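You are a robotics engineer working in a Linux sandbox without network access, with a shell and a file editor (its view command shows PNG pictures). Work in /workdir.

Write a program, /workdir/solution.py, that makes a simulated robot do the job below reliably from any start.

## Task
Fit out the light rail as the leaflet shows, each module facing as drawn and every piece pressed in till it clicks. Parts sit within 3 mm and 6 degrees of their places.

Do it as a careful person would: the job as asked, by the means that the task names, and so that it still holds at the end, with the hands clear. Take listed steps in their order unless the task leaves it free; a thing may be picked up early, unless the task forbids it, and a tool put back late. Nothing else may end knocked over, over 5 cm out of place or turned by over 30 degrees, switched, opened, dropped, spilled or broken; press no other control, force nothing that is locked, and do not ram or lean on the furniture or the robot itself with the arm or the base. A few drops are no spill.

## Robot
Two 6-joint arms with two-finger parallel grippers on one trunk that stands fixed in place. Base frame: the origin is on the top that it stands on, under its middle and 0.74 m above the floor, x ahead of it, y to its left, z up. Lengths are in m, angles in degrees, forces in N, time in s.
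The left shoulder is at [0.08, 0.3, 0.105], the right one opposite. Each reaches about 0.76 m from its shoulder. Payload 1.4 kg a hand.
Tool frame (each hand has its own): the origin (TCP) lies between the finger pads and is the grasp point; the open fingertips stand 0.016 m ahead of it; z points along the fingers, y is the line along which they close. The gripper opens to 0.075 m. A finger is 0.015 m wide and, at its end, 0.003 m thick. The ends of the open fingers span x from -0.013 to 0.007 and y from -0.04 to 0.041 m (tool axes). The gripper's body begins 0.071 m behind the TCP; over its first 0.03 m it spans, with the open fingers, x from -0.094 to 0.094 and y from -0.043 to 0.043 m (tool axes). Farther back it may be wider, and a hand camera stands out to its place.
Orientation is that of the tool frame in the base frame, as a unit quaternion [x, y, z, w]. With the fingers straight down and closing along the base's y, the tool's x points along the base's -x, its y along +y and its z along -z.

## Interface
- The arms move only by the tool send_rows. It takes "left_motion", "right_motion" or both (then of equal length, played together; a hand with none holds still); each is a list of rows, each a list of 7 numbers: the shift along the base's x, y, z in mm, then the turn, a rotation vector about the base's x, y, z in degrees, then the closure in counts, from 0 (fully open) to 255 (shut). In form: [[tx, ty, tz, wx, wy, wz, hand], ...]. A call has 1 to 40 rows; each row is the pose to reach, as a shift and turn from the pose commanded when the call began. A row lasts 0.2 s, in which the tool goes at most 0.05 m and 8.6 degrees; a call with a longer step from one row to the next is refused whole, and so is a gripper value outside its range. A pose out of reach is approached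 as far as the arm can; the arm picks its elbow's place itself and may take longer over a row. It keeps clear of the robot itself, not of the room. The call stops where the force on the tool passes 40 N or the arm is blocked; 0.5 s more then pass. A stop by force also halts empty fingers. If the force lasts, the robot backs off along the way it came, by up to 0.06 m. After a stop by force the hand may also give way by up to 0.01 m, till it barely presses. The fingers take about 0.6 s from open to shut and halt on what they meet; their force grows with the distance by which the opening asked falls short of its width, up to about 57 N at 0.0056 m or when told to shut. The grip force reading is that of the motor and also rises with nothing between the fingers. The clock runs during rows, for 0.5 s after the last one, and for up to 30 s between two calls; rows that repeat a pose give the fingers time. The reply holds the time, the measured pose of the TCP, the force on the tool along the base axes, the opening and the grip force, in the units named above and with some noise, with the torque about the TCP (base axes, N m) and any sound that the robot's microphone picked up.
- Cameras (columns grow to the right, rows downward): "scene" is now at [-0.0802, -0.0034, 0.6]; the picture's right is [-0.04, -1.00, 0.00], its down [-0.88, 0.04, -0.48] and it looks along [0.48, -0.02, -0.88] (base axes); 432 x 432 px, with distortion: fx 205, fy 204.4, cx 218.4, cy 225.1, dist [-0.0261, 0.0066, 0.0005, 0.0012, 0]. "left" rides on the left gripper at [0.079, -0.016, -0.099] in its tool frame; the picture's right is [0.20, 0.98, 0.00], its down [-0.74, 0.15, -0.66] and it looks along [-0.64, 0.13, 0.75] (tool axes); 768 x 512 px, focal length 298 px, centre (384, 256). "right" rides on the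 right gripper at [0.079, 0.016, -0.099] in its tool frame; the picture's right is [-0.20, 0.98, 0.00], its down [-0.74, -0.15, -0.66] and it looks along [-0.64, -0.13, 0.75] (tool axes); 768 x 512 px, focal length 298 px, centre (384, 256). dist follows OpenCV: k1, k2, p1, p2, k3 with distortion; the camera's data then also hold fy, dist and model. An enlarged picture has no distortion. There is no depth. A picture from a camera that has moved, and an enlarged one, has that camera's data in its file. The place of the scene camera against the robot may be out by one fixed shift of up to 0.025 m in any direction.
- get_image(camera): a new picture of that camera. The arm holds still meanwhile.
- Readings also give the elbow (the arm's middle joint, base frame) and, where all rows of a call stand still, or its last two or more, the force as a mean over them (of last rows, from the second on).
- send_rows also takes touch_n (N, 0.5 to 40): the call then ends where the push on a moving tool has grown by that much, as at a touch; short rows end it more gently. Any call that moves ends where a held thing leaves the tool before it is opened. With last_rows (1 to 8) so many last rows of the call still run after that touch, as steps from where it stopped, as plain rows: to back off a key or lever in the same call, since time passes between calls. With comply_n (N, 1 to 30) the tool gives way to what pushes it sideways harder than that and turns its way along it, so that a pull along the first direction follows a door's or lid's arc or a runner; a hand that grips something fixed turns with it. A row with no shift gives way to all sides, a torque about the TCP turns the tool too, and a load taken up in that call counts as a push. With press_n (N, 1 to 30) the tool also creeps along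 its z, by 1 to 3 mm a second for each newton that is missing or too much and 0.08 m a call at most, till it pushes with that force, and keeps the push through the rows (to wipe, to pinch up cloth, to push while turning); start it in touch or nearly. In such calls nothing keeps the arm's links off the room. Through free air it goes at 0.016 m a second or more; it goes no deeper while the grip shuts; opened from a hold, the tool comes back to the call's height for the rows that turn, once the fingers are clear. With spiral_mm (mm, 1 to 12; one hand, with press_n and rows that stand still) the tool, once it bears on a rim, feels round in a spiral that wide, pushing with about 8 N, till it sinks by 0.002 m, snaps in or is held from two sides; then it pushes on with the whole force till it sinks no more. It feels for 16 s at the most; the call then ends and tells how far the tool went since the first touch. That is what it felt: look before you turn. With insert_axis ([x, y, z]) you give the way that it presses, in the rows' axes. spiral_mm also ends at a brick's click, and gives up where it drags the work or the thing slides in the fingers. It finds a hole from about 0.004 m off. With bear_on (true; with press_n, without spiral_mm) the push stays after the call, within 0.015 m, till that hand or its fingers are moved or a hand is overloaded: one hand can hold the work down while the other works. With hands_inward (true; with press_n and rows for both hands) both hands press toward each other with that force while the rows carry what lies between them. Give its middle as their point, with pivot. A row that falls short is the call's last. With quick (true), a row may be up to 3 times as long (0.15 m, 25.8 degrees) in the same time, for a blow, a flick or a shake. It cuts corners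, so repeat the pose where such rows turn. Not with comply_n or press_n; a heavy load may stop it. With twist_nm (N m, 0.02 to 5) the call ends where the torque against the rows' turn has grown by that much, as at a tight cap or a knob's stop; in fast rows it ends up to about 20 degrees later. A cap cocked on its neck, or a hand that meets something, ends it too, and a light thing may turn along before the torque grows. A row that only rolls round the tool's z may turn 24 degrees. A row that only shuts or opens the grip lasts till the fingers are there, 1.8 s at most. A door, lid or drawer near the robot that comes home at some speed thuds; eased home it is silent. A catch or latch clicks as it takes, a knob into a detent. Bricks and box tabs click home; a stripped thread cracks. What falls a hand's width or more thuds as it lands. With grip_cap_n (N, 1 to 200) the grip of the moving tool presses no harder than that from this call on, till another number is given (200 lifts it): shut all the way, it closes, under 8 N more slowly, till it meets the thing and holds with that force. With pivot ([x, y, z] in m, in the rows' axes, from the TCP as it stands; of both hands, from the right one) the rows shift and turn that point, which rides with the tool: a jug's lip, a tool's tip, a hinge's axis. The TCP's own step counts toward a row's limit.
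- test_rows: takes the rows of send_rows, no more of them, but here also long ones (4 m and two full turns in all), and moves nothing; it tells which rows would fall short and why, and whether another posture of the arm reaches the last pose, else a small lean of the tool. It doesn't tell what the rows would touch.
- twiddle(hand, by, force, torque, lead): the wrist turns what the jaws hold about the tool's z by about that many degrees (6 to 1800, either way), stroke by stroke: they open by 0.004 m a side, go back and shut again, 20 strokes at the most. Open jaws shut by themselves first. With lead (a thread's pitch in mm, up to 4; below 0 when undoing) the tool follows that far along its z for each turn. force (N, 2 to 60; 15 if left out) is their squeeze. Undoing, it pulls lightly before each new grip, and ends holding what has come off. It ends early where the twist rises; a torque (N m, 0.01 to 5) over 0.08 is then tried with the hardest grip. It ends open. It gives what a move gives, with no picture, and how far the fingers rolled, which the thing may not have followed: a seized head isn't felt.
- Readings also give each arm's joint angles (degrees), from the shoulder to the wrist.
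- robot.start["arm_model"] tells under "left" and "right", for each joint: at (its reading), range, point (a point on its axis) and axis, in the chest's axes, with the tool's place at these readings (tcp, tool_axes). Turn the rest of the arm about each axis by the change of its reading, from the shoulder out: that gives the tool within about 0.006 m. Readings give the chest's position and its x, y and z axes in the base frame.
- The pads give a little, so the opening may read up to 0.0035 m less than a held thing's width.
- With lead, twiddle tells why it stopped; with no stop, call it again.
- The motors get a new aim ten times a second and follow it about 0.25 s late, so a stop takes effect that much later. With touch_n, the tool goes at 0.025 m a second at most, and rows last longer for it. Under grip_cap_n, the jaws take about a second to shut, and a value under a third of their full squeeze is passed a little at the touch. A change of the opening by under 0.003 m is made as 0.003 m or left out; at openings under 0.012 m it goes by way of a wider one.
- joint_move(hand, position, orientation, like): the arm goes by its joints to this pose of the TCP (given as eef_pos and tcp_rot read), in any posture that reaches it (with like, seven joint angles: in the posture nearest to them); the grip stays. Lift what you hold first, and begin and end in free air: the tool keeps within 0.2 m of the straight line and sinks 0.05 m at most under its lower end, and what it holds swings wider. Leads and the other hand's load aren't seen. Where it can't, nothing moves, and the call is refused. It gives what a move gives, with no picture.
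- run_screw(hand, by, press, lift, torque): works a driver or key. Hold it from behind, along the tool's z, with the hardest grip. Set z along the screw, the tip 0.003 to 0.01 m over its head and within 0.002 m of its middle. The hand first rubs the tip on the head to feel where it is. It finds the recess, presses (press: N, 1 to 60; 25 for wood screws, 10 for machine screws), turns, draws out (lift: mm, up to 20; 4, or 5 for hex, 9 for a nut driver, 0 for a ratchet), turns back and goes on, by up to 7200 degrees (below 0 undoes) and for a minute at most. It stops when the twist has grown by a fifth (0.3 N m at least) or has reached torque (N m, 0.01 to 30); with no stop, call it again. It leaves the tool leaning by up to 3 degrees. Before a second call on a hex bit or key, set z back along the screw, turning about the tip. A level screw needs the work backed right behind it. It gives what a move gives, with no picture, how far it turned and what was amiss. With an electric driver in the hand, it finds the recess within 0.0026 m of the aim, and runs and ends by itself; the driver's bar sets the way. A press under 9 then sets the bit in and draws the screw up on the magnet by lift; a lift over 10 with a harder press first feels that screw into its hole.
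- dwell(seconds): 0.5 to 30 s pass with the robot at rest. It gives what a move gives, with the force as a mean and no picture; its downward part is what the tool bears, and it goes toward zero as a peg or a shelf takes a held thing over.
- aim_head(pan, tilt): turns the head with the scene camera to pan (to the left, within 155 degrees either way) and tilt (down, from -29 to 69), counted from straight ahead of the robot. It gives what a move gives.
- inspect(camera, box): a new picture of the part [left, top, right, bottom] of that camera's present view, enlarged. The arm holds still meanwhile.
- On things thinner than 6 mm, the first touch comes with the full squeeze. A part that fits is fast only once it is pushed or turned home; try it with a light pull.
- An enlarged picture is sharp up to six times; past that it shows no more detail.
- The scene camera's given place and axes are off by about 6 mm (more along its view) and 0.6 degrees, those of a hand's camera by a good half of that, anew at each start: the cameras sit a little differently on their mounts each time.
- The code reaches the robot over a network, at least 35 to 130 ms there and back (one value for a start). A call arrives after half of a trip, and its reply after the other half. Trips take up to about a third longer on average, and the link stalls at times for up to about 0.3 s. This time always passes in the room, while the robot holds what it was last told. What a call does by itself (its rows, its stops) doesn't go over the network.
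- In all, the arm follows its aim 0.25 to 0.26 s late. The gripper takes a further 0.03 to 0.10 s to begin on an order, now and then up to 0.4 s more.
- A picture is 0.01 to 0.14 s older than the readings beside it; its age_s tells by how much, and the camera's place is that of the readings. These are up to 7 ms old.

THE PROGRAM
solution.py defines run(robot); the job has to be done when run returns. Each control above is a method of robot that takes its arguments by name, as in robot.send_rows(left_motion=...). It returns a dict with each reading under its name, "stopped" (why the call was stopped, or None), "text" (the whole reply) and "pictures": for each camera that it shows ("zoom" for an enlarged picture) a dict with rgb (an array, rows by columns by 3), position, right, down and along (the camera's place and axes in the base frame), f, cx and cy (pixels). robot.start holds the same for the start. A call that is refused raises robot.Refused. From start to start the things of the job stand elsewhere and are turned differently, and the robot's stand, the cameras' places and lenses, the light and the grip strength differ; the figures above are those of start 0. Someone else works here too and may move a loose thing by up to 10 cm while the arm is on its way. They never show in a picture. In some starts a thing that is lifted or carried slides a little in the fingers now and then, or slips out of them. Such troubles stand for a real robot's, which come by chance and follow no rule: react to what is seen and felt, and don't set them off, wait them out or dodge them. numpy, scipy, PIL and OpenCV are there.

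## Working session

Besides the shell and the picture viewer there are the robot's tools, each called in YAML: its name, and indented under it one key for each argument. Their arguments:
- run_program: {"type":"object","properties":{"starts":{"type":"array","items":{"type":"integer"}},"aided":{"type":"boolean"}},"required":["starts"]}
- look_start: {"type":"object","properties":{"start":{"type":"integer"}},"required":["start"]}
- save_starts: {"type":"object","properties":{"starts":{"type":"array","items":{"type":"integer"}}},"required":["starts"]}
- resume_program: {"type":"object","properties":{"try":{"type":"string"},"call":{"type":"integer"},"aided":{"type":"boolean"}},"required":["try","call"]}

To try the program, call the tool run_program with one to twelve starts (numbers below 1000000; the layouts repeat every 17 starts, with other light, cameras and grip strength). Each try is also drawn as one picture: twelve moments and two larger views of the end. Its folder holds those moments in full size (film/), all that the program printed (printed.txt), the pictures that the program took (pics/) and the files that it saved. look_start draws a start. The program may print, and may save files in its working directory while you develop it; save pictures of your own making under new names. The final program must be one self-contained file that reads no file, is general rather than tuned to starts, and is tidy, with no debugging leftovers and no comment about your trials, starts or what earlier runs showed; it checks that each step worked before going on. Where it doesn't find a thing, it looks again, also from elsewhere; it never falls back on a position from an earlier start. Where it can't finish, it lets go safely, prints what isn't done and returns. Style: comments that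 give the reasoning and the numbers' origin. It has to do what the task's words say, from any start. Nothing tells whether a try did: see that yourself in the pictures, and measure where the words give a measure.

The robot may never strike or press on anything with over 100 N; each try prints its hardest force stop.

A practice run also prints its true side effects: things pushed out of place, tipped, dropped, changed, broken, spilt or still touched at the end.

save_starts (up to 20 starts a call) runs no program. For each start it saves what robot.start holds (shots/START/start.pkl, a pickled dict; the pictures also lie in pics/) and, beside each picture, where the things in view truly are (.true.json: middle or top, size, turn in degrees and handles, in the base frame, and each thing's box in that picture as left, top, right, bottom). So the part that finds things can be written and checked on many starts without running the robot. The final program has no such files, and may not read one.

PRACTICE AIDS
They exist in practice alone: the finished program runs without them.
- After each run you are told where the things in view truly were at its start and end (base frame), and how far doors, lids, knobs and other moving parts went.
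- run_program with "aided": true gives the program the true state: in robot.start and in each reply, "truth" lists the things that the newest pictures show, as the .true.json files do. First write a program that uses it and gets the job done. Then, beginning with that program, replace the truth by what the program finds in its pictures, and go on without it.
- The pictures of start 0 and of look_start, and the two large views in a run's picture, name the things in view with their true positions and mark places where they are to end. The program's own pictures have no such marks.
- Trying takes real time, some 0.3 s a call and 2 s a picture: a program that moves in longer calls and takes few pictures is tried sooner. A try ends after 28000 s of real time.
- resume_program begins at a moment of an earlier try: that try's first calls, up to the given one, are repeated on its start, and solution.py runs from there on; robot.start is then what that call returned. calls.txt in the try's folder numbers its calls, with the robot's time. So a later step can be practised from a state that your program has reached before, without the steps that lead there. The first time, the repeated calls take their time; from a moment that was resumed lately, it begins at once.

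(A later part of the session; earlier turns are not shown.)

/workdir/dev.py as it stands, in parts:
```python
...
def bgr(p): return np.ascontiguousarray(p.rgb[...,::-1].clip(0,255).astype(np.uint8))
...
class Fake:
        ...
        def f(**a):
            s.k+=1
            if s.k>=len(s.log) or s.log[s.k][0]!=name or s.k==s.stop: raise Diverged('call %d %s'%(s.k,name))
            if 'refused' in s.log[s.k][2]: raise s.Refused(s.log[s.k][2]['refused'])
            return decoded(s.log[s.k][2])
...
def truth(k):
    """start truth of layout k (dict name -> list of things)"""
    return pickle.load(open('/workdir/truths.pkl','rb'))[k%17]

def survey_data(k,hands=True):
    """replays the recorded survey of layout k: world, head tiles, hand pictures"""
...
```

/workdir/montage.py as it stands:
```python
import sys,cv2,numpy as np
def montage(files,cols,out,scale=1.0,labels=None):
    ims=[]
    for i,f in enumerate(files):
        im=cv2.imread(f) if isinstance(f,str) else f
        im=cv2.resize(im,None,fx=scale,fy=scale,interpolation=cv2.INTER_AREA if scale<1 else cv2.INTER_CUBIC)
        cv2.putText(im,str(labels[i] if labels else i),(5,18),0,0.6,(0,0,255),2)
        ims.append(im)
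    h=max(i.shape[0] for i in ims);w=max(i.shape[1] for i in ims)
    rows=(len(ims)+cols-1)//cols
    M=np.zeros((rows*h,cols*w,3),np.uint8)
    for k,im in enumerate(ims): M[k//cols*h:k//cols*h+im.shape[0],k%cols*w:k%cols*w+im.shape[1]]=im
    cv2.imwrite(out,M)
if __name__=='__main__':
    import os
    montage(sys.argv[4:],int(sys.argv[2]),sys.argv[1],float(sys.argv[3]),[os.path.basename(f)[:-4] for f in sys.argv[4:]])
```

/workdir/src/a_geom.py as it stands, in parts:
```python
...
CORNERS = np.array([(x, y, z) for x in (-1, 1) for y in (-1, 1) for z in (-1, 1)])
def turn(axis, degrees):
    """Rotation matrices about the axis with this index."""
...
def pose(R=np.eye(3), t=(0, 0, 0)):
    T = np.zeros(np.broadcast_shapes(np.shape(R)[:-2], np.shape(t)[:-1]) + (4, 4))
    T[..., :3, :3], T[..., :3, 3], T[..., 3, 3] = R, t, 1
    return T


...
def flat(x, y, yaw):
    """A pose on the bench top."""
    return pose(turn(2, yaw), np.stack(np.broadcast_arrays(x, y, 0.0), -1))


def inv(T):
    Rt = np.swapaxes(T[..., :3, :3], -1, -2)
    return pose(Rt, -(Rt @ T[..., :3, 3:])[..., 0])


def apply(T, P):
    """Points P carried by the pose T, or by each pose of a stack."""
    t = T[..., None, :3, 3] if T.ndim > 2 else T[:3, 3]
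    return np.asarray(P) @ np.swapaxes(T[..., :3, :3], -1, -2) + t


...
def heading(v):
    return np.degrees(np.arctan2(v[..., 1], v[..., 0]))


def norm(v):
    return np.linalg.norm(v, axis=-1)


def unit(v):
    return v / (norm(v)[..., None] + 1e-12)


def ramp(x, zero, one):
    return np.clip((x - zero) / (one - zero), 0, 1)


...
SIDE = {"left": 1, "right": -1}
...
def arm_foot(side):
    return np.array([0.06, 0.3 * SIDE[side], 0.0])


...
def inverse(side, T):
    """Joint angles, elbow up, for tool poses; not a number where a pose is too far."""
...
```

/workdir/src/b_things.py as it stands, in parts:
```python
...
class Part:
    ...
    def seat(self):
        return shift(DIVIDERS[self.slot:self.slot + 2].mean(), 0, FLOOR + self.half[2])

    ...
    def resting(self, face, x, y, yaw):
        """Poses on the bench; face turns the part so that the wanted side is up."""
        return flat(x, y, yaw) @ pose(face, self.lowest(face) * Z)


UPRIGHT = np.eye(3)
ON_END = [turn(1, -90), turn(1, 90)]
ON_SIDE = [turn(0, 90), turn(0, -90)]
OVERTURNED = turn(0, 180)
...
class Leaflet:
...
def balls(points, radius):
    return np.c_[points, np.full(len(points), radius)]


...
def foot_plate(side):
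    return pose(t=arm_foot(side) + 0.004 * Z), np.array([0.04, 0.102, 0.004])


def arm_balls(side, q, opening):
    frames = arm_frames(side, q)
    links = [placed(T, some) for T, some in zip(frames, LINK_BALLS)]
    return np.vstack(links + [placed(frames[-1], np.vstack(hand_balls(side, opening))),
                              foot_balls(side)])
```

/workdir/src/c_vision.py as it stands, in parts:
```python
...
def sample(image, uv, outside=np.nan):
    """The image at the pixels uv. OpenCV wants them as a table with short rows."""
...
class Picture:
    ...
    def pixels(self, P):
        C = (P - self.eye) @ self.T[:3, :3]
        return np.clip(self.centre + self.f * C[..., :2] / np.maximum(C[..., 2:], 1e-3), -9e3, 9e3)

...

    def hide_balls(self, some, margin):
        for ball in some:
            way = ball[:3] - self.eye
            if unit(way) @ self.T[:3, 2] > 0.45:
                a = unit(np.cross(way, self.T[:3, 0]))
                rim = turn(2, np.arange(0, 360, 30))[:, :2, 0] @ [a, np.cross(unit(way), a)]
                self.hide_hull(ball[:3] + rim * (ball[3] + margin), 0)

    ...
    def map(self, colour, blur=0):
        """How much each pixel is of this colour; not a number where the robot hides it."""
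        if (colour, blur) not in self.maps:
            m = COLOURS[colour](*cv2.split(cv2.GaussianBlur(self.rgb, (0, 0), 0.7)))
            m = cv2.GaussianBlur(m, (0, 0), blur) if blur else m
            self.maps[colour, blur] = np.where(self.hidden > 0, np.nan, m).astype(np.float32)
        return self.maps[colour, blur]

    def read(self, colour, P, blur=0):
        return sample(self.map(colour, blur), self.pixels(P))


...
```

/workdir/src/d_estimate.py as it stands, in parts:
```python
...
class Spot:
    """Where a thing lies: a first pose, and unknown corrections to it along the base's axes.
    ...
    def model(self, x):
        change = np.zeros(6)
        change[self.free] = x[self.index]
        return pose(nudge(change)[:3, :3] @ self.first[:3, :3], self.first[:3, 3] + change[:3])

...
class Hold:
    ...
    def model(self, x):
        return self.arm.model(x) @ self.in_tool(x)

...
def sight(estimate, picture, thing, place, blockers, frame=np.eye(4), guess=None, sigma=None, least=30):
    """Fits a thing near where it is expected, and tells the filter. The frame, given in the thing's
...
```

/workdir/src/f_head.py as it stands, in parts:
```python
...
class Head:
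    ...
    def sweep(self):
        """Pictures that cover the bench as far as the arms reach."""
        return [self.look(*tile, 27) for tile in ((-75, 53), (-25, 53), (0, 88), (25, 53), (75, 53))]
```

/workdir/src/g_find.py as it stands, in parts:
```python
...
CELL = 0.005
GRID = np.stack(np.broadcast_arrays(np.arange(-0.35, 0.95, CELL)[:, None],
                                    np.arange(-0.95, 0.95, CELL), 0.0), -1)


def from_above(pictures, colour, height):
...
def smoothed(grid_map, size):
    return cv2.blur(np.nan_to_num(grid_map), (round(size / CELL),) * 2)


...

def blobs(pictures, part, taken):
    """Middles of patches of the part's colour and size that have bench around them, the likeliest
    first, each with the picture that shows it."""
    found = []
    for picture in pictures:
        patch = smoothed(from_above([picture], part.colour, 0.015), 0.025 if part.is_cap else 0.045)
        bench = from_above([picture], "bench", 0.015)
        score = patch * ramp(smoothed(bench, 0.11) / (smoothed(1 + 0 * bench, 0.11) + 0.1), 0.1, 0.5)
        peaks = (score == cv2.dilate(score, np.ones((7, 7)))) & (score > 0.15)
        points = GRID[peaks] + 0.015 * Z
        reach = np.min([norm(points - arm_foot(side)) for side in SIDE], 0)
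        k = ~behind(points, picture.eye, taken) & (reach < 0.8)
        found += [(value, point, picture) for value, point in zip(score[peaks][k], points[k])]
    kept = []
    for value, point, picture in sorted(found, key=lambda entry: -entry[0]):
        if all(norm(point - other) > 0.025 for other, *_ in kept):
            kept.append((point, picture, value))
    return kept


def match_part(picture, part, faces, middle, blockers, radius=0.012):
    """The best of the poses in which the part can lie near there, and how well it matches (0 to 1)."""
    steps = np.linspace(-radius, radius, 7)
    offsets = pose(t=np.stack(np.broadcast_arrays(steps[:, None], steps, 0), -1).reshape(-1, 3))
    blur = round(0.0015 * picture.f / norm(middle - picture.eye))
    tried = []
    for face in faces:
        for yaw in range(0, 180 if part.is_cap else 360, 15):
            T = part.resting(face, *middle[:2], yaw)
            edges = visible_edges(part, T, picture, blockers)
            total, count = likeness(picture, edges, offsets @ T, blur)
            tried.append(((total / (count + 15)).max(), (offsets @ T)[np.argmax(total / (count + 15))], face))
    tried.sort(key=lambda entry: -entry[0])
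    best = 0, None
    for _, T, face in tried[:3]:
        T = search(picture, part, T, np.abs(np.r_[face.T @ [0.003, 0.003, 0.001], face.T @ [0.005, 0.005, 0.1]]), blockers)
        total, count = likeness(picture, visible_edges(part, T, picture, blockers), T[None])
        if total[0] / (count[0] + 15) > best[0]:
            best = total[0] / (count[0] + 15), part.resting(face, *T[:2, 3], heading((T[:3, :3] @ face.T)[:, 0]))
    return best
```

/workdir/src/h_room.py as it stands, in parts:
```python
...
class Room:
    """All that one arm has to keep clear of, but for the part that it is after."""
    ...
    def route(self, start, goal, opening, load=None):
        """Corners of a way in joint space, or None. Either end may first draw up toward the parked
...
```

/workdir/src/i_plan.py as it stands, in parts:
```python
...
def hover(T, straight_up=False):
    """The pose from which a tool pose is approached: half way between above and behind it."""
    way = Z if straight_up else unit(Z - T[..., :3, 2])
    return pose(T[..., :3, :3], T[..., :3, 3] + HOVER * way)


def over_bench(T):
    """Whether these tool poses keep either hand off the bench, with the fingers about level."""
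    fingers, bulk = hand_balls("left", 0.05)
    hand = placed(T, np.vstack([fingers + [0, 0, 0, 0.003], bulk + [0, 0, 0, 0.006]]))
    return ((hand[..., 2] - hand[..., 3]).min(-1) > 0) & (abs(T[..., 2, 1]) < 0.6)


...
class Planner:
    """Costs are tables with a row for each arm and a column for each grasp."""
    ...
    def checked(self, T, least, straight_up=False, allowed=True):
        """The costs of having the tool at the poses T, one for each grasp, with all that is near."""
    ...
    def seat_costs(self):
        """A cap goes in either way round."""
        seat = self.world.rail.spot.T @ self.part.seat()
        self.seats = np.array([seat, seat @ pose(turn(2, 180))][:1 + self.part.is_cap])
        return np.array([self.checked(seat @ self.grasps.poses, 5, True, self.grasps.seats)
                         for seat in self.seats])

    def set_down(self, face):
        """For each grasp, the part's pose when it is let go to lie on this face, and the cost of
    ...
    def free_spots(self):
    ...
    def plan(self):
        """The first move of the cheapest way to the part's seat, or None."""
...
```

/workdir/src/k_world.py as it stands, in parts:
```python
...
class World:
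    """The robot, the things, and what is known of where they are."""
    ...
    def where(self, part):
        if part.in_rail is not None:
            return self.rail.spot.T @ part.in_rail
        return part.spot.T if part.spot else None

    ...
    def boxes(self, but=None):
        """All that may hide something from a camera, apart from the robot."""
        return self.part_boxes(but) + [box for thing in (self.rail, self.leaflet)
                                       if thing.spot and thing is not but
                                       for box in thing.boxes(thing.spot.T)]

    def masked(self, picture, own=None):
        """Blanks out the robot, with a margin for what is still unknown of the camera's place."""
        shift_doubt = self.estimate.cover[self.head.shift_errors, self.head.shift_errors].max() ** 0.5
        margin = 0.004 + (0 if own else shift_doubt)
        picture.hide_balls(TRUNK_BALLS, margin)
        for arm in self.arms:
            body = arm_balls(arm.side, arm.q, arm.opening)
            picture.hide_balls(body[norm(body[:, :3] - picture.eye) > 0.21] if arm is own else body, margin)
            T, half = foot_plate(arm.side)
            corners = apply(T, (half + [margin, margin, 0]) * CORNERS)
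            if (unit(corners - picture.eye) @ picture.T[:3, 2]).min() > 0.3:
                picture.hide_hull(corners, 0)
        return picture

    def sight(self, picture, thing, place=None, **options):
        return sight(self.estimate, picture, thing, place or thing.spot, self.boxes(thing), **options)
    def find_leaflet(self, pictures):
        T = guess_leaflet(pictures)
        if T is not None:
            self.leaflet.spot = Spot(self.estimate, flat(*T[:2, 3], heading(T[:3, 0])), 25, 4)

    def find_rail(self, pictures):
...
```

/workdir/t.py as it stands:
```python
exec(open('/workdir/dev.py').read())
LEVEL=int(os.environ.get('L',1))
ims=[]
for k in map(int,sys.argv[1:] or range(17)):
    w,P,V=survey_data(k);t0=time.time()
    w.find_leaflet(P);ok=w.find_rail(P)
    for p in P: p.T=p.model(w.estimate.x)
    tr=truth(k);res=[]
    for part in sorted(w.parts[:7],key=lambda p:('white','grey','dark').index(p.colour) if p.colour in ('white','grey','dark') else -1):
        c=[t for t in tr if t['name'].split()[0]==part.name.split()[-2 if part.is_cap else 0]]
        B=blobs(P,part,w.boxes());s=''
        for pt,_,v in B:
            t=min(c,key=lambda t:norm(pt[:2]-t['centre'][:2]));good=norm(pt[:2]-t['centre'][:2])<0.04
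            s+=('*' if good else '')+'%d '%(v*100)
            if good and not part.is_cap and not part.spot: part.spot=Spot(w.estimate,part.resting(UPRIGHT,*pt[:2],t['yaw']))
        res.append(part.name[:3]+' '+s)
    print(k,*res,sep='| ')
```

```bash
cd /workdir && export OMP_NUM_THREADS=1 OPENBLAS_NUM_THREADS=1; python - <<'E'
s=open('/workdir/src/g_find.py').read()
a=s.index('def blobs');b=s.index('def match_part')
s=s[:a]+'''def blobs(pictures, part, known):
    """Middles of patches of the part's colour and size that have bench all around them, the
    likeliest first, each with the picture that shows it. Known things count neither way."""
    ring = (abs(norm(np.mgrid[-13:14, -13:14].T) * CELL - 0.056) < 0.008).astype(np.float32)
    found = []
    for picture in pictures:
        covered = np.zeros_like(picture.hidden)
        for T, half in known:
            picture.fill_box(covered, T, half + 0.003)
        uv = picture.pixels(GRID + 0.015 * Z)
        colour, bench = (sample(np.where(covered, np.nan, picture.map(c)), uv) for c in (part.colour, "bench"))
        around, seen = (cv2.filter2D(np.nan_to_num(m), -1, ring / ring.sum()) for m in (bench, 1 + 0 * bench))
        score = smoothed(colour, 0.025 if part.is_cap else 0.045) * ramp(around / (seen + 0.08), 0.45, 0.85)
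        peaks = (score == cv2.dilate(score, np.ones((7, 7)))) & (score > 0.1) & (REACH < 0.8)
        found += [(value, point + 0.015 * Z, picture) for value, point in zip(score[peaks], GRID[peaks])]
    kept = []
    for value, point, picture in sorted(found, key=lambda entry: -entry[0]):
        if all(norm(point - other) > 0.03 for other, *_ in kept):
            kept.append((point, picture, value))
    return kept


'''+s[b:]
s=s.replace("CELL), 0.0), -1)\n","CELL), 0.0), -1)\nREACH = np.min([norm(GRID - arm_foot(side)) for side in SIDE], 0)     # from the nearer arm's foot\n")
open('/workdir/src/g_find.py','w').write(s)
s=open('/workdir/src/c_vision.py').read()
s=s.replace('''    def hide_balls(self''','''    def fill_box(self, mask, T, half):
        """Marks the pixels of a box, or of as much of it as lies in front of the camera."""
        P = apply(T, half * np.mgrid[-1:1:5j, -1:1:5j, -1:1:5j].reshape(3, -1).T)
        P = P[unit(P - self.eye) @ self.T[:3, 2] > 0.15]
        if len(P):
            cv2.fillConvexPoly(mask, cv2.convexHull(self.pixels(P).astype(np.int32)), 1)

    def hide_balls(self''')
open('/workdir/src/c_vision.py','w').write(s)
s=open('/workdir/src/k_world.py').read()
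a=s.index("            T, half = foot_plate(arm.side)");b=s.index("        return picture\n\n    def sight")
s=s[:a]+"            T, half = foot_plate(arm.side)\n            picture.fill_box(picture.hidden, T, half + [margin, margin, 0])\n"+s[b:]
open('/workdir/src/k_world.py','w').write(s)
E
python t.py
```

```text
0| gre *94 | red *50 | yel *54 | pur *67 | whi 95 *83 76 27 25 24 21 18 10 | fee *99 60 51 35 30 30 30 16 12 12 | fir *89 *85 12 
1| gre *89 | red *51 | yel *66 | pur *61 | whi *93 75 48 29 26 23 23 18 12 12 10 | fee *99 84 63 60 32 31 29 29 13 11 | fir *85 *82 31 15 10 
2| gre *77 | red *77 | yel *65 | pur *66 | whi *62 27 11 11 10 | fee 59 15 15 14 11 10 10 10 10 | fir *100 16 
3| gre *67 | red *70 | yel *82 | pur *68 10 | whi *80 25 24 21 20 20 20 19 13 | fee *78 51 42 41 30 30 30 28 13 | fir *100 *100 15 14 13 12 11 10 
4| gre *80 | red *80 | yel *61 *19 | pur *58 | whi *82 40 25 20 18 15 14 11 | fee *96 60 59 40 37 27 22 20 16 15 13 13 11 11 | fir *100 *100 17 11 11 10 
5| gre *73 *36 | red *65 | yel *77 | pur *76 | whi *85 47 44 35 25 25 22 | fee *89 71 59 55 53 39 32 31 | fir *100 *100 19 11 10 
6| gre | red *60 | yel *63 | pur *58 | whi 71 *53 31 25 20 | fee *99 60 59 58 52 24 19 18 16 13 12 11 11 10 | fir *100 *100 47 41 25 25 17 13 12 
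7| gre *70 | red *19 | yel | pur *61 | whi *92 60 39 30 22 21 19 19 18 | fee *98 58 58 33 32 27 26 22 18 18 14 | fir *100 *100 
8| gre *73 | red *54 | yel *94 | pur *67 | whi *80 39 24 20 16 | fee *96 68 39 37 35 31 29 15 13 12 12 | fir *100 *100 29 20 17 15 13 12 11 
9| gre *72 | red *58 | yel *97 | pur *70 | whi *82 65 29 26 20 15 10 | fee *92 62 60 41 29 22 20 20 17 16 16 11 11 10 10 | fir *100 *100 67 47 39 17 
10| gre | red *64 | yel *69 | pur *66 | whi 56 10 10 | fee *65 61 60 13 13 11 11 10 | fir *100 *88 29 21 11 
11| gre | red *58 | yel *64 | pur *74 | whi *83 69 40 35 21 13 12 | fee *94 72 71 61 59 40 40 40 21 14 12 11 11 11 10 | fir *100 *88 26 20 18 14 11 
12| gre *75 | red *62 | yel *68 | pur *85 | whi *71 31 31 21 18 16 15 14 | fee *88 70 56 45 31 29 28 18 | fir *100 *100 15 15 10 
13| gre *67 | red *93 | yel *57 | pur *93 | whi *87 35 32 28 25 24 11 | fee *86 66 64 55 34 21 19 19 15 14 11 | fir *100 *100 33 27 19 19 19 18 14 10 
14| gre *69 20 | red *82 | yel | pur *79 | whi *76 69 15 15 11 | fee *98 61 60 17 13 12 12 11 10 | fir *100 *100 12 
15| gre *84 | red *73 | yel *93 | pur *68 | whi *79 58 42 33 33 29 14 11 11 | fee *88 73 62 61 58 54 32 31 22 17 11 11 | fir *100 *100 34 26 21 19 10 
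16| gre *74 | red *64 | yel *63 | pur *89 | whi *87 29 21 19 16 16 16 15 15 14 14 12 12 10 | fee *78 60 53 47 40 31 27 22 21 21 21 20 18 17 17 10 | fir *100 *100 30 28 20 14 13 12 12 12 11 11 11 
```

```bash
cd /workdir && export OMP_NUM_THREADS=1 OPENBLAS_NUM_THREADS=1; cat > /tmp/a.py <<'E'
exec(open('/workdir/dev.py').read())
ims=[]
for k in (0,11,9):
    w,P,V=survey_data(k);t0=time.time()
    w.find_leaflet(P);ok=w.find_rail(P)
    I={id(p):bgr(p) for p in P}
    for p in P: p.T=p.model(w.estimate.x)
    tr=truth(k);res=[]
    for part in sorted(w.parts[:7],key=lambda p:('white','grey','dark').index(p.colour) if p.colour in ('white','grey','dark') else -1):
        c=[t for t in tr if t['name'].split()[0]==part.name.split()[-2 if part.is_cap else 0]]
        B=blobs(P,part,w.boxes());s=''
        for pt,p,v in B:
            t=min(c,key=lambda t:norm(pt[:2]-t['centre'][:2]));good=norm(pt[:2]-t['centre'][:2])<0.04
            if v>0.3 and not good: cv2.circle(I[id(p)],tuple(p.pixels(pt).astype(int).tolist()),10,(0,0,255),2)
            if good and not part.is_cap and not part.spot: part.spot=Spot(w.estimate,part.resting(UPRIGHT,*pt[:2],t['yaw']))
    ims+=I.values()
montage(ims,5,'v/s4.png',0.55)
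E
python /tmp/a.py
```

```text
(no output)
```

View /workdir/v/s4.png

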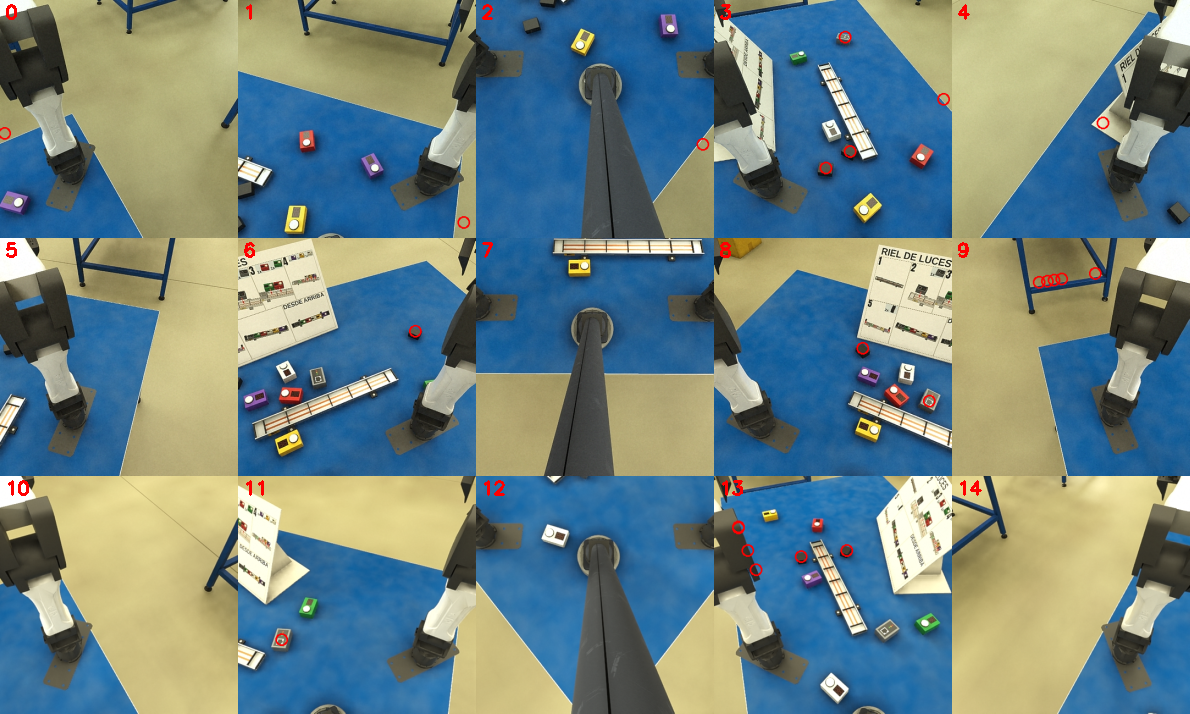

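```bash
cd /workdir && export OMP_NUM_THREADS=1 OPENBLAS_NUM_THREADS=1; cat > /tmp/a.py <<'E'
exec(open('/workdir/dev.py').read())
ims=[]
def circ(im,p,B):
    for ball in B:
        way=ball[:3]-p.eye
        if unit(way)@p.T[:3,2]>0.45:
            a=unit(np.cross(way,p.T[:3,0]));rim=turn(2,np.arange(0,360,15))[:,:2,0]@[a,np.cross(unit(way),a)]
            cv2.polylines(im,[(p.pixels(ball[:3]+rim*ball[3])*2).astype(np.int32)],True,(0,255,255),1)
k=9
w,P,V=survey_data(k);w.find_leaflet(P);w.find_rail(P)
w.estimate.x[w.head.shift_errors[:2]]-=[.009,-.004]
for p in P[3:]:
    p.T=p.model(w.estimate.x);im=cv2.resize((255*(bgr(p)/255.)**.6).astype(np.uint8),None,fx=2,fy=2);a=w.arms[0];circ(im,p,arm_balls(a.side,a.q,.075));ims.append(im)
w2=World(Fake(glob.glob(f'runs/01[78]_start{k+17}')[0]));P2=w2.head.sweep()
for p in P2[3:]:
    p.T=p.model(w.estimate.x[:len(w2.estimate.x)]);im=cv2.resize((255*(bgr(p)/255.)**.6).astype(np.uint8),None,fx=2,fy=2);a=w2.arms[0];circ(im,p,arm_balls(a.side,a.q,.075));ims.append(im)
montage([ims[0][:,:430],ims[1][:,430:],ims[2][:,:600]],3,'v/s5.png',0.85)
E
python /tmp/a.py
```

```text
(no output)
```

View /workdir/v/s5.png

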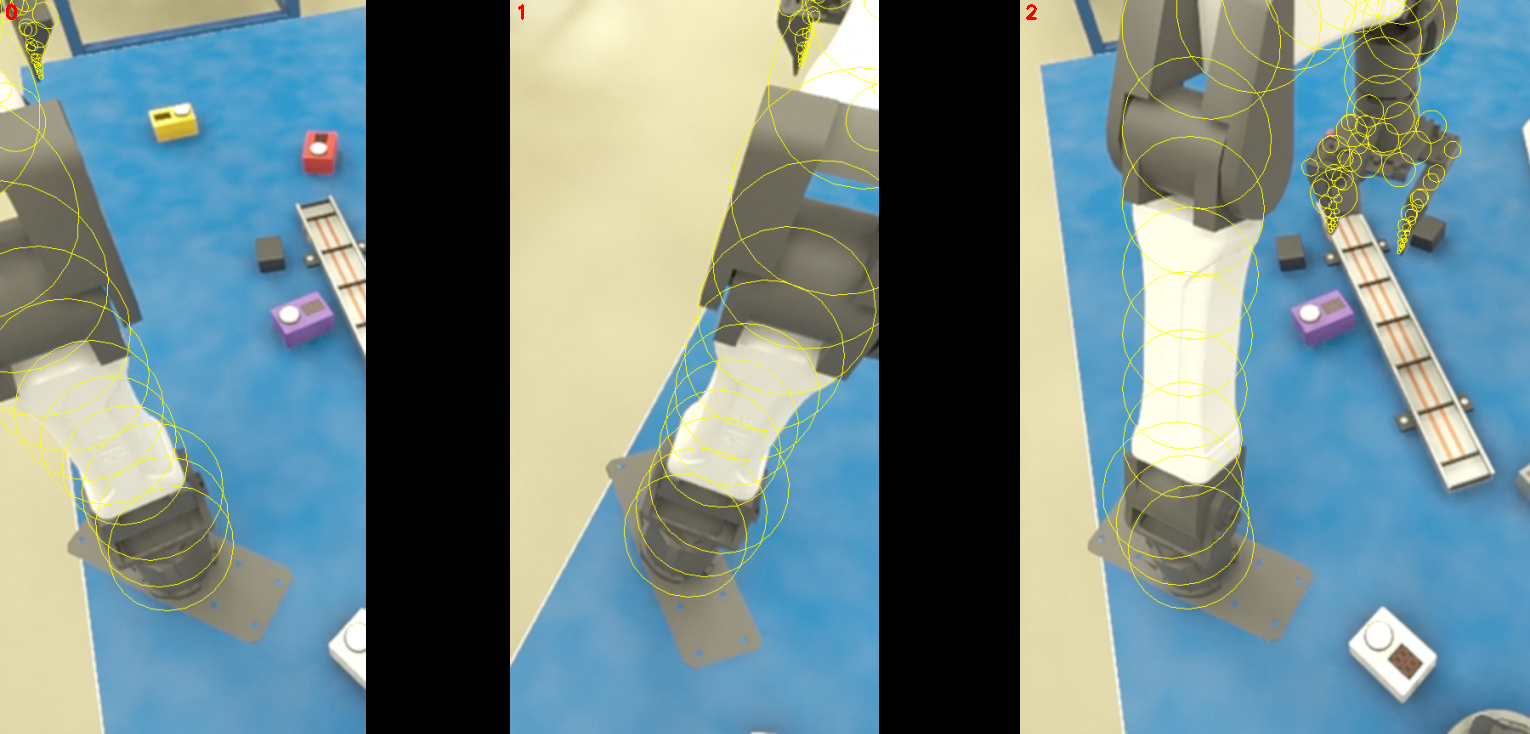

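View /workdir/v/s6.png

```text
The path /workdir/v/s6.png does not exist. Please provide a valid path.
```

```bash
cd /workdir && export OMP_NUM_THREADS=1 OPENBLAS_NUM_THREADS=1; sed -i 's/if q>0.45/if q>0.35/; s/if face>25/if face>12/' t.py; python t.py 2>&1 | sed 's/[lr]- //g; s/ [lr][0-9]*//g' | cut -c1-200
```

```text
0ailerr [-0.  6.] L [8. 9.] 0 [180 38 0.00] [180 45 0.00] [0 26 0.50]-
1ailerr [2. 7.] L [39. 43.] 4 [180 17 0.00] [180 30 0.00] [180 48 0.00] [0 15 0.60]-
2ailerr [ 5. -0.] L [ 5. -1.] 0 [180 17 0.00] [0 15 0.00] [180 20 0.11] [0 14 0.00]
3ailerr [13.  6.] L [11.  3.] 0 [180 32 0.55] [180 42 0.71] [0 31 0.00]-
4ailerr [ 2. -4.] L [ 6. -3.] 0 [180 58 0.71] [180 48 0.74] [0 50 0.00]
5ailerr [-15.   4.] L [-3. 12.] 0 [180 60 0.64] [180 48 0.73]-
6ailerr [-12.   2.] L [-9.  1.] 0 [180 16 0.01] [0 20 0.00]
7ailerr [-11.  -3.] L [] [] [0 29 0.12] [0 17 0.00]
8ailerr [-10.  -1.] L [-5. -5.] -1 [180 32 0.03] [180 45 0.19] [0 31 0.00]-
9ailerr [3. 2.] L [1. 7.] 0 [180 29 0.52] [180 44 0.66] [0 29 0.00]-
10ailerr [7. 2.] L [5. 1.] 0 [180 19 0.00] [0 21 0.00] [0 14 0.00] [180 18 0.07]
11ailerr [-9. -1.] L [-6. -1.] 0 [180 16 0.00] [0 20 0.00]
12ailerr [3. 5.] L [2. 2.] 0 [180 43 0.69]-
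13ailerr [ 5. -1.] L [ 4. -2.] 0 [180 31 0.60] [180 45 0.70] [0 28 0.00]-
14ailerr [ 4. -5.] L [ 5. -6.] 0 [0 19 0.00] [180 26 0.21]-
15ailerr [ 3. -0.] L [ 3. -2.] 0 [180 58 0.67] [180 47 0.75] [0 42 0.00]
16ailerr [2. 2.] L [-2.  6.] 1 [180 60 0.43] [180 47 0.48]-
```

View /workdir/v/s6.png

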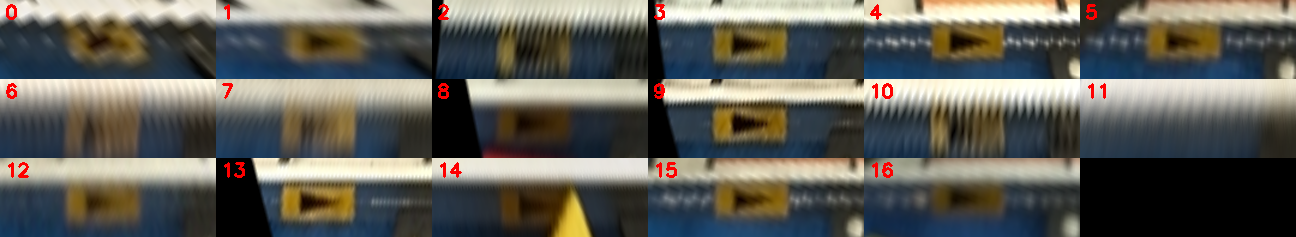

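```bash
cd /workdir && export OMP_NUM_THREADS=1 OPENBLAS_NUM_THREADS=1; cat > /tmp/a.py <<'E'
exec(open('/workdir/dev.py').read())
for k in (0,1,7):
    LEVEL=1
    w,P,V=survey_data(k)
    w2=World(Fake(glob.glob(f'runs/01[78]_start{k+17}')[0]));P2=[w2.masked(p) for p in w2.head.sweep()]
    P=P+P2
    LEVEL=2;w.find_leaflet(P);LEVEL=1;w.find_rail(P[:5]);LEVEL=2
    tl=[t for t in truth(k) if 'leaf' in t['name']]
    def rep():
        L=w.leaflet.spot.T;print(k,'L',tl and ((L[:2,3]-tl[0]['centre'][:2])*1000).round(),tl and round(heading(L[:3,0])-tl[0]['yaw']),'arm',w.estimate.x[w.head.shift_errors]*1000)
    rep()
    for p in P: w.sight(p,w.leaflet,frame=Leaflet.board)
    rep()
    for a,p in V:
        if a.side==('right' if k==7 else 'left'):
            LEVEL=1;w.sight(p,w.rail);LEVEL=2;w.sight(p,w.leaflet,frame=Leaflet.board)
    rep()
E
python /tmp/a.py | sed 's/sig.*//'
```

```text
leaflet 0.6675048 [(352, 34), (308, 38), (278, -122), (271, -131), (270, -114), (290, 43), (351, 32), (245, -161)]
0 L [2. 2.] -2 arm [ -0.01   0.17 -17.58]

0 L [2. 2.] -2 arm [ -0.01   0.17 -17.58]



0 L [3. 8.] 0 arm [  7.59  14.24 -17.28]
leaflet 0.64941263 [(164, 55), (141, -126), (162, 52), (36, -146), (140, -128), (109, 59), (16, 39), (0, 0)]
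1 L [37. 36.] 3 arm [-0.16 -0.17 -4.66]



1 L [ 6. 13.] 2 arm [ 6.55  4.83 -1.63]




1 L [-1.  6.] 0 arm [-7.62 -2.36  1.13]
leaflet 0.63487166 [(1218, 87), (1101, -94), (1082, -96), (1215, 86), (1205, 88), (1092, -95), (949, 98), (774, 123)]
7 L [] [] arm [ 0.02  0.24 -5.25]


7 L [] [] arm [ 0.02  0.24 -5.25]
7 L [] [] arm [-18.54  -7.67  -5.27]
```

```bash
cd /workdir && export OMP_NUM_THREADS=1 OPENBLAS_NUM_THREADS=1; cat >> dev.py <<'E'

def true_world(k,seed=0):
    """a world filled from the truth of layout k"""
    w,P,V=survey_data(k);R,L,bench,_=pickle.load(open('/workdir/lay.pkl','rb'))[k]
    tr=truth(k);tl=[t for t in tr if 'leaf' in t['name']]
    w.leaflet.spot=Spot(w.estimate,flat(*tl[0]['centre'][:2],tl[0]['yaw']) if tl else L)
    w.rail.spot=Spot(w.estimate,R@pose(turn(2,0 if k in (0,1,7) else 180)))
    w.bench=(smoothed(ramp(bench,0.3,0.7),0.1)>0.4).astype(np.float32)
    caps=[t for t in tr if 'cap' in t['name']]
    for part in w.parts:
        t=caps.pop() if part.is_cap else [t for t in tr if t['name'].split()[0]==part.name.split()[0]][0]
        part.spot=Spot(w.estimate,part.resting(ON_END[0],*t['centre'][:2],t['yaw']) if part.is_cap else part.resting(UPRIGHT,*t['centre'][:2],t['yaw']))
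    return w
E
cat > tplan.py <<'E'
exec(open('/workdir/dev.py').read())
LEVEL=int(os.environ.get('L',1))
for k in map(int,sys.argv[1:] or range(17)):
    w=true_world(k);t0=time.time();res=[];Q={a.side:a.parked for a in w.arms}
    for part in w.parts:
        s=part.name[:3]+':'
        for n in range(6):
            pl=Planner(w,part);m=pl.plan()
            if m is None:
                s+='NONE(take %.1f seat %.1f)'%(pl.checked(part.spot.T@pl.grasps.poses,1.5).min(),pl.seat_costs().min());break
            side=m.arm.side;a=inverse(side,hover(part.spot.T@m.grasp));b=inverse(side,hover(m.goal@m.grasp,m.seats))
            room=Room(w,m.arm,part)
            if room.route(Q[side],a,m.opening) is None or room.route(a,b,m.opening-.016,balls(apply(inv(m.grasp),(part.half-.005)*CORNERS),.006)) is None: s+='NOROUTE'
            Q[side]=b
            tl=lambda T:np.degrees(np.arccos(-T[2,2].clip(-1,1)))*-np.sign(T[2,0])
            s+='%s%.0f/%.0f(%.1f)'%(side[0],tl(part.spot.T@m.grasp),tl(m.goal@m.grasp),m.cost)
            if m.seats: part.in_rail=part.seat();part.spot=None;break
            face=max((UPRIGHT,*ON_END,*ON_SIDE,OVERTURNED),key=lambda f:f[2]@m.goal[2,:3])
            Rz=m.goal[:3,:3]@face.T
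            part.spot=Spot(w.estimate,part.resting(face,*m.goal[:2,3],np.degrees(np.arctan2(Rz[1,0]-Rz[0,1],Rz[0,0]+Rz[1,1]))))
        res.append(s)
    print(k,*res,'t%.0f'%(time.time()-t0),flush=True)
E
(python tplan.py 0 1 2 3 4 5 6 7 8 > /tmp/p1.txt 2>&1 &) ; python tplan.py 9 10 11 12 13 14 15 16 > /tmp/p2.txt 2>&1; sleep 20; cat /tmp/p1.txt /tmp/p2.txt
```

```text
0 fee:l50/50(5.2)l10/10(1.0) gre:l-15/-15(1.0) red:l-0/-0(1.6) whi:l5/5(0.4) yel:l-0/-0(2.5)l10/10(0.5) pur:r-0/-0(2.6)l15/15(0.6) fir:NOROUTEl-30/44(4.1)l-0/-0(0.0) sec:NONE(take 0.4 seat 0.2) t31
1 fee:NONE(take inf seat 0.4) gre:NONE(take inf seat 0.4) red:l-0/-0(0.6) whi:l-10/-10(1.3) yel:r5/5(2.8)l20/20(0.8) pur:r-0/-0(3.0)l30/30(1.0) fir:r40/-34(4.0)r10/10(0.1) sec:NONE(take 0.1 seat inf) t7
2 fee:r5/5(0.4) gre:r-0/-0(0.3) red:l15/15(0.6) whi:r-5/-5(0.9) yel:l5/5(2.4)r-0/-0(0.3) pur:l-0/-0(2.4)r-0/-0(0.4) fir:NONE(take 0.1 seat 0.1) sec:NONE(take 0.1 seat 0.0) t20
3 fee:l10/10(0.5) gre:l15/15(0.5) red:l40/40(4.4)l-0/-0(0.5) whi:l10/10(2.4)l-0/-0(0.3) yel:l25/25(0.8) pur:l-0/-0(0.3) fir:l45/-37(4.1)l15/15(0.3) sec:r45/-37(3.9)l-0/-0(0.0) t14
4 fee:l15/15(0.7) gre:l-0/-0(0.8) red:NONE(take 0.0 seat inf) whi:r-10/-10(3.8)l10/10(1.4) yel:l-0/-0(2.5)l-0/-0(0.3) pur:l-0/-0(2.6)l5/5(0.4) fir:NONE(take 0.1 seat 0.1) sec:l35/-39(4.8)r5/5(0.1) t20
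5 fee:l-5/-5(1.3) gre:NOROUTEl10/10(0.4) red:l-0/-0(0.3) whi:l-0/-0(0.3) yel:l30/30(1.1) pur:l-10/-10(0.6) fir:r-35/47(4.2)l10/10(0.1) sec:l-35/47(4.6)l-0/-0(0.0) t13
6 fee:r10/10(0.5) gre:r-5/-5(1.6) red:r-0/-0(0.4) whi:r5/5(2.3)r-0/-0(0.3) yel:r15/15(0.6) pur:r10/10(0.5) fir:r45/-37(4.0)l5/5(0.1) sec:r40/-34(4.0)r-0/-0(0.1) t10
7 fee:l10/10(2.4)r-0/-0(0.3) gre:r-5/-5(0.4) red:r-0/-0(0.4) whi:r-0/-0(0.7) yel:r-15/-15(1.8) pur:r-5/-5(0.7) fir:NONE(take 0.1 seat 0.0) sec:NONE(take 0.1 seat 0.0) t18
8 fee:l-0/-0(3.2)l15/15(1.2) gre:l5/5(0.7) red:l10/10(3.5)l5/5(1.1) whi:l5/5(0.4) yel:l40/40(3.5)l-0/-0(0.3) pur:l-0/-0(0.3) fir:NONE(take 0.3 seat 0.2) sec:NONE(take 0.3 seat 0.0) t38
9 fee:l5/5(2.5)l10/10(0.5) gre:l10/10(0.5) red:l30/30(1.0) whi:l10/10(0.9) yel:l45/45(3.7)l-0/-0(0.3) pur:l-0/-0(0.3) fir:NONE(take 0.2 seat 0.2) sec:l45/-37(3.9)l-0/-0(0.0) t30
10 fee:r5/5(2.4)r-0/-0(0.3) gre:r10/10(2.4)r-0/-0(0.3) red:r-0/-0(0.3) whi:r-20/-20(3.5)r-0/-0(0.3) yel:r-5/-5(0.9) pur:r15/15(0.9) fir:NONE(take 0.1 seat 0.0) sec:l-35/47(4.2)r-0/-0(0.0) t27
11 fee:l15/15(0.6) gre:r5/5(1.5) red:l5/5(1.2) whi:l15/15(0.6) yel:r-0/-0(0.7) pur:r15/15(0.8) fir:NONE(take 0.1 seat 0.1) sec:l40/-34(4.1)r5/5(0.1) t20
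12 fee:l-0/-0(0.5) gre:r-0/-0(2.4)l-0/-0(0.4) red:l-5/-5(0.6) whi:NOROUTEl5/5(0.5) yel:l45/45(3.5)l-0/-0(0.3) pur:l15/15(0.6) fir:NONE(take 0.2 seat 0.1) sec:l45/-37(4.0)l-0/-0(0.0) t24
13 fee:l20/20(0.7) gre:l-0/-0(2.4)l5/5(0.4) red:l25/25(2.9)l5/5(0.4) whi:l15/15(1.5) yel:l10/10(2.6)l-0/-0(0.3) pur:l40/40(3.3)l-0/-0(0.3) fir:NONE(take 0.1 seat 0.2) sec:NONE(take 1.6 seat 0.0) t35
14 fee:NONE(take 0.0 seat inf) gre:l-0/-0(0.4) red:l-0/-0(0.4) whi:l-0/-0(0.4) yel:l-0/-0(0.6) pur:l-0/-0(0.4) fir:l-25/49(4.6)l-0/-0(0.0) sec:l35/-39(4.1)l-0/-0(0.0) t16
15 fee:r-0/-0(2.4)l5/5(0.4) gre:r15/15(2.6)l-0/-0(0.4) red:l-5/-5(0.6) whi:l15/15(1.6) yel:l30/30(3.1)l-0/-0(0.3) pur:l-0/-0(0.4) fir:l45/-37(4.0)l10/10(0.1) sec:l-35/47(4.4)l-0/-0(0.0) t13
16 fee:r-0/-0(2.6)l5/5(0.4) gre:l-0/-0(0.3) red:l-5/-5(0.5) whi:l10/10(0.5) yel:l-0/-0(0.3) pur:l15/15(2.7)l-0/-0(0.3) fir:l45/-37(4.0)l10/10(0.1) sec:l45/-37(3.9)l-0/-0(0.0) t11
```

```bash
cd /workdir && export OMP_NUM_THREADS=1 OPENBLAS_NUM_THREADS=1; cat > /tmp/a.py <<'E'
exec(open('/workdir/dev.py').read())
w=true_world(7)
for p in w.parts[:6]: p.in_rail=p.seat();p.spot=None
part=w.parts[6];pl=Planner(w,part);G=pl.grasps.poses
take=pl.checked(part.spot.T@G,1.5);poses,lc=pl.set_down(UPRIGHT)
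print(len(pl.free_spots()),(take<99).sum(1),(lc<99).sum())
for g in np.flatnonzero((lc<99)&over_bench(part.spot.T@G)&(abs(G[:,1,1])>.9)):
    T=part.spot.T@G[g];U=poses[g]@G[g]
    tl=lambda T:np.degrees(np.arccos(-T[2,2].clip(-1,1)))*-np.sign(T[2,0])
    print(g,take[:,g],lc[g],round(tl(T)),round(tl(U)),T[2,3].round(3),U[2,3].round(3))
E
python /tmp/a.py
```

```text
90 [ 14 101] 264
504 [ inf 2.28] 0.0 50 -40 0.022 0.022
506 [ inf 1.27] 0.4 45 -37 0.023 0.024
508 [ inf 0.99] 0.8 40 -34 0.023 0.026
509 [ inf 1.44] 0.4 -40 42 0.023 0.023
510 [ inf 0.79] 0.8 35 -39 0.024 0.025
511 [ inf 0.83] 0.4 -35 47 0.024 0.023
513 [ inf 0.67] 0.8 -30 44 0.024 0.025
515 [ inf 0.53] 0.8 -25 49 0.024 0.024
648 [ inf 2.45] 0.0 50 -40 0.022 0.032
650 [ inf 1.38] 0.0 45 -45 0.023 0.032
652 [ inf 1.08] 0.4 40 -42 0.023 0.034
653 [ inf 1.53] 0.0 -40 50 0.023 0.031
654 [ inf 0.84] 0.8 35 -39 0.024 0.035
655 [ inf 0.89] 0.4 -35 47 0.024 0.033
656 [ inf 0.66] 0.8 30 -44 0.024 0.035
657 [ inf 0.71] 0.4 -30 52 0.024 0.033
659 [ inf 0.56] 0.8 -25 49 0.024 0.035
661 [ inf 0.44] 0.8 -20 54 0.025 0.034
```

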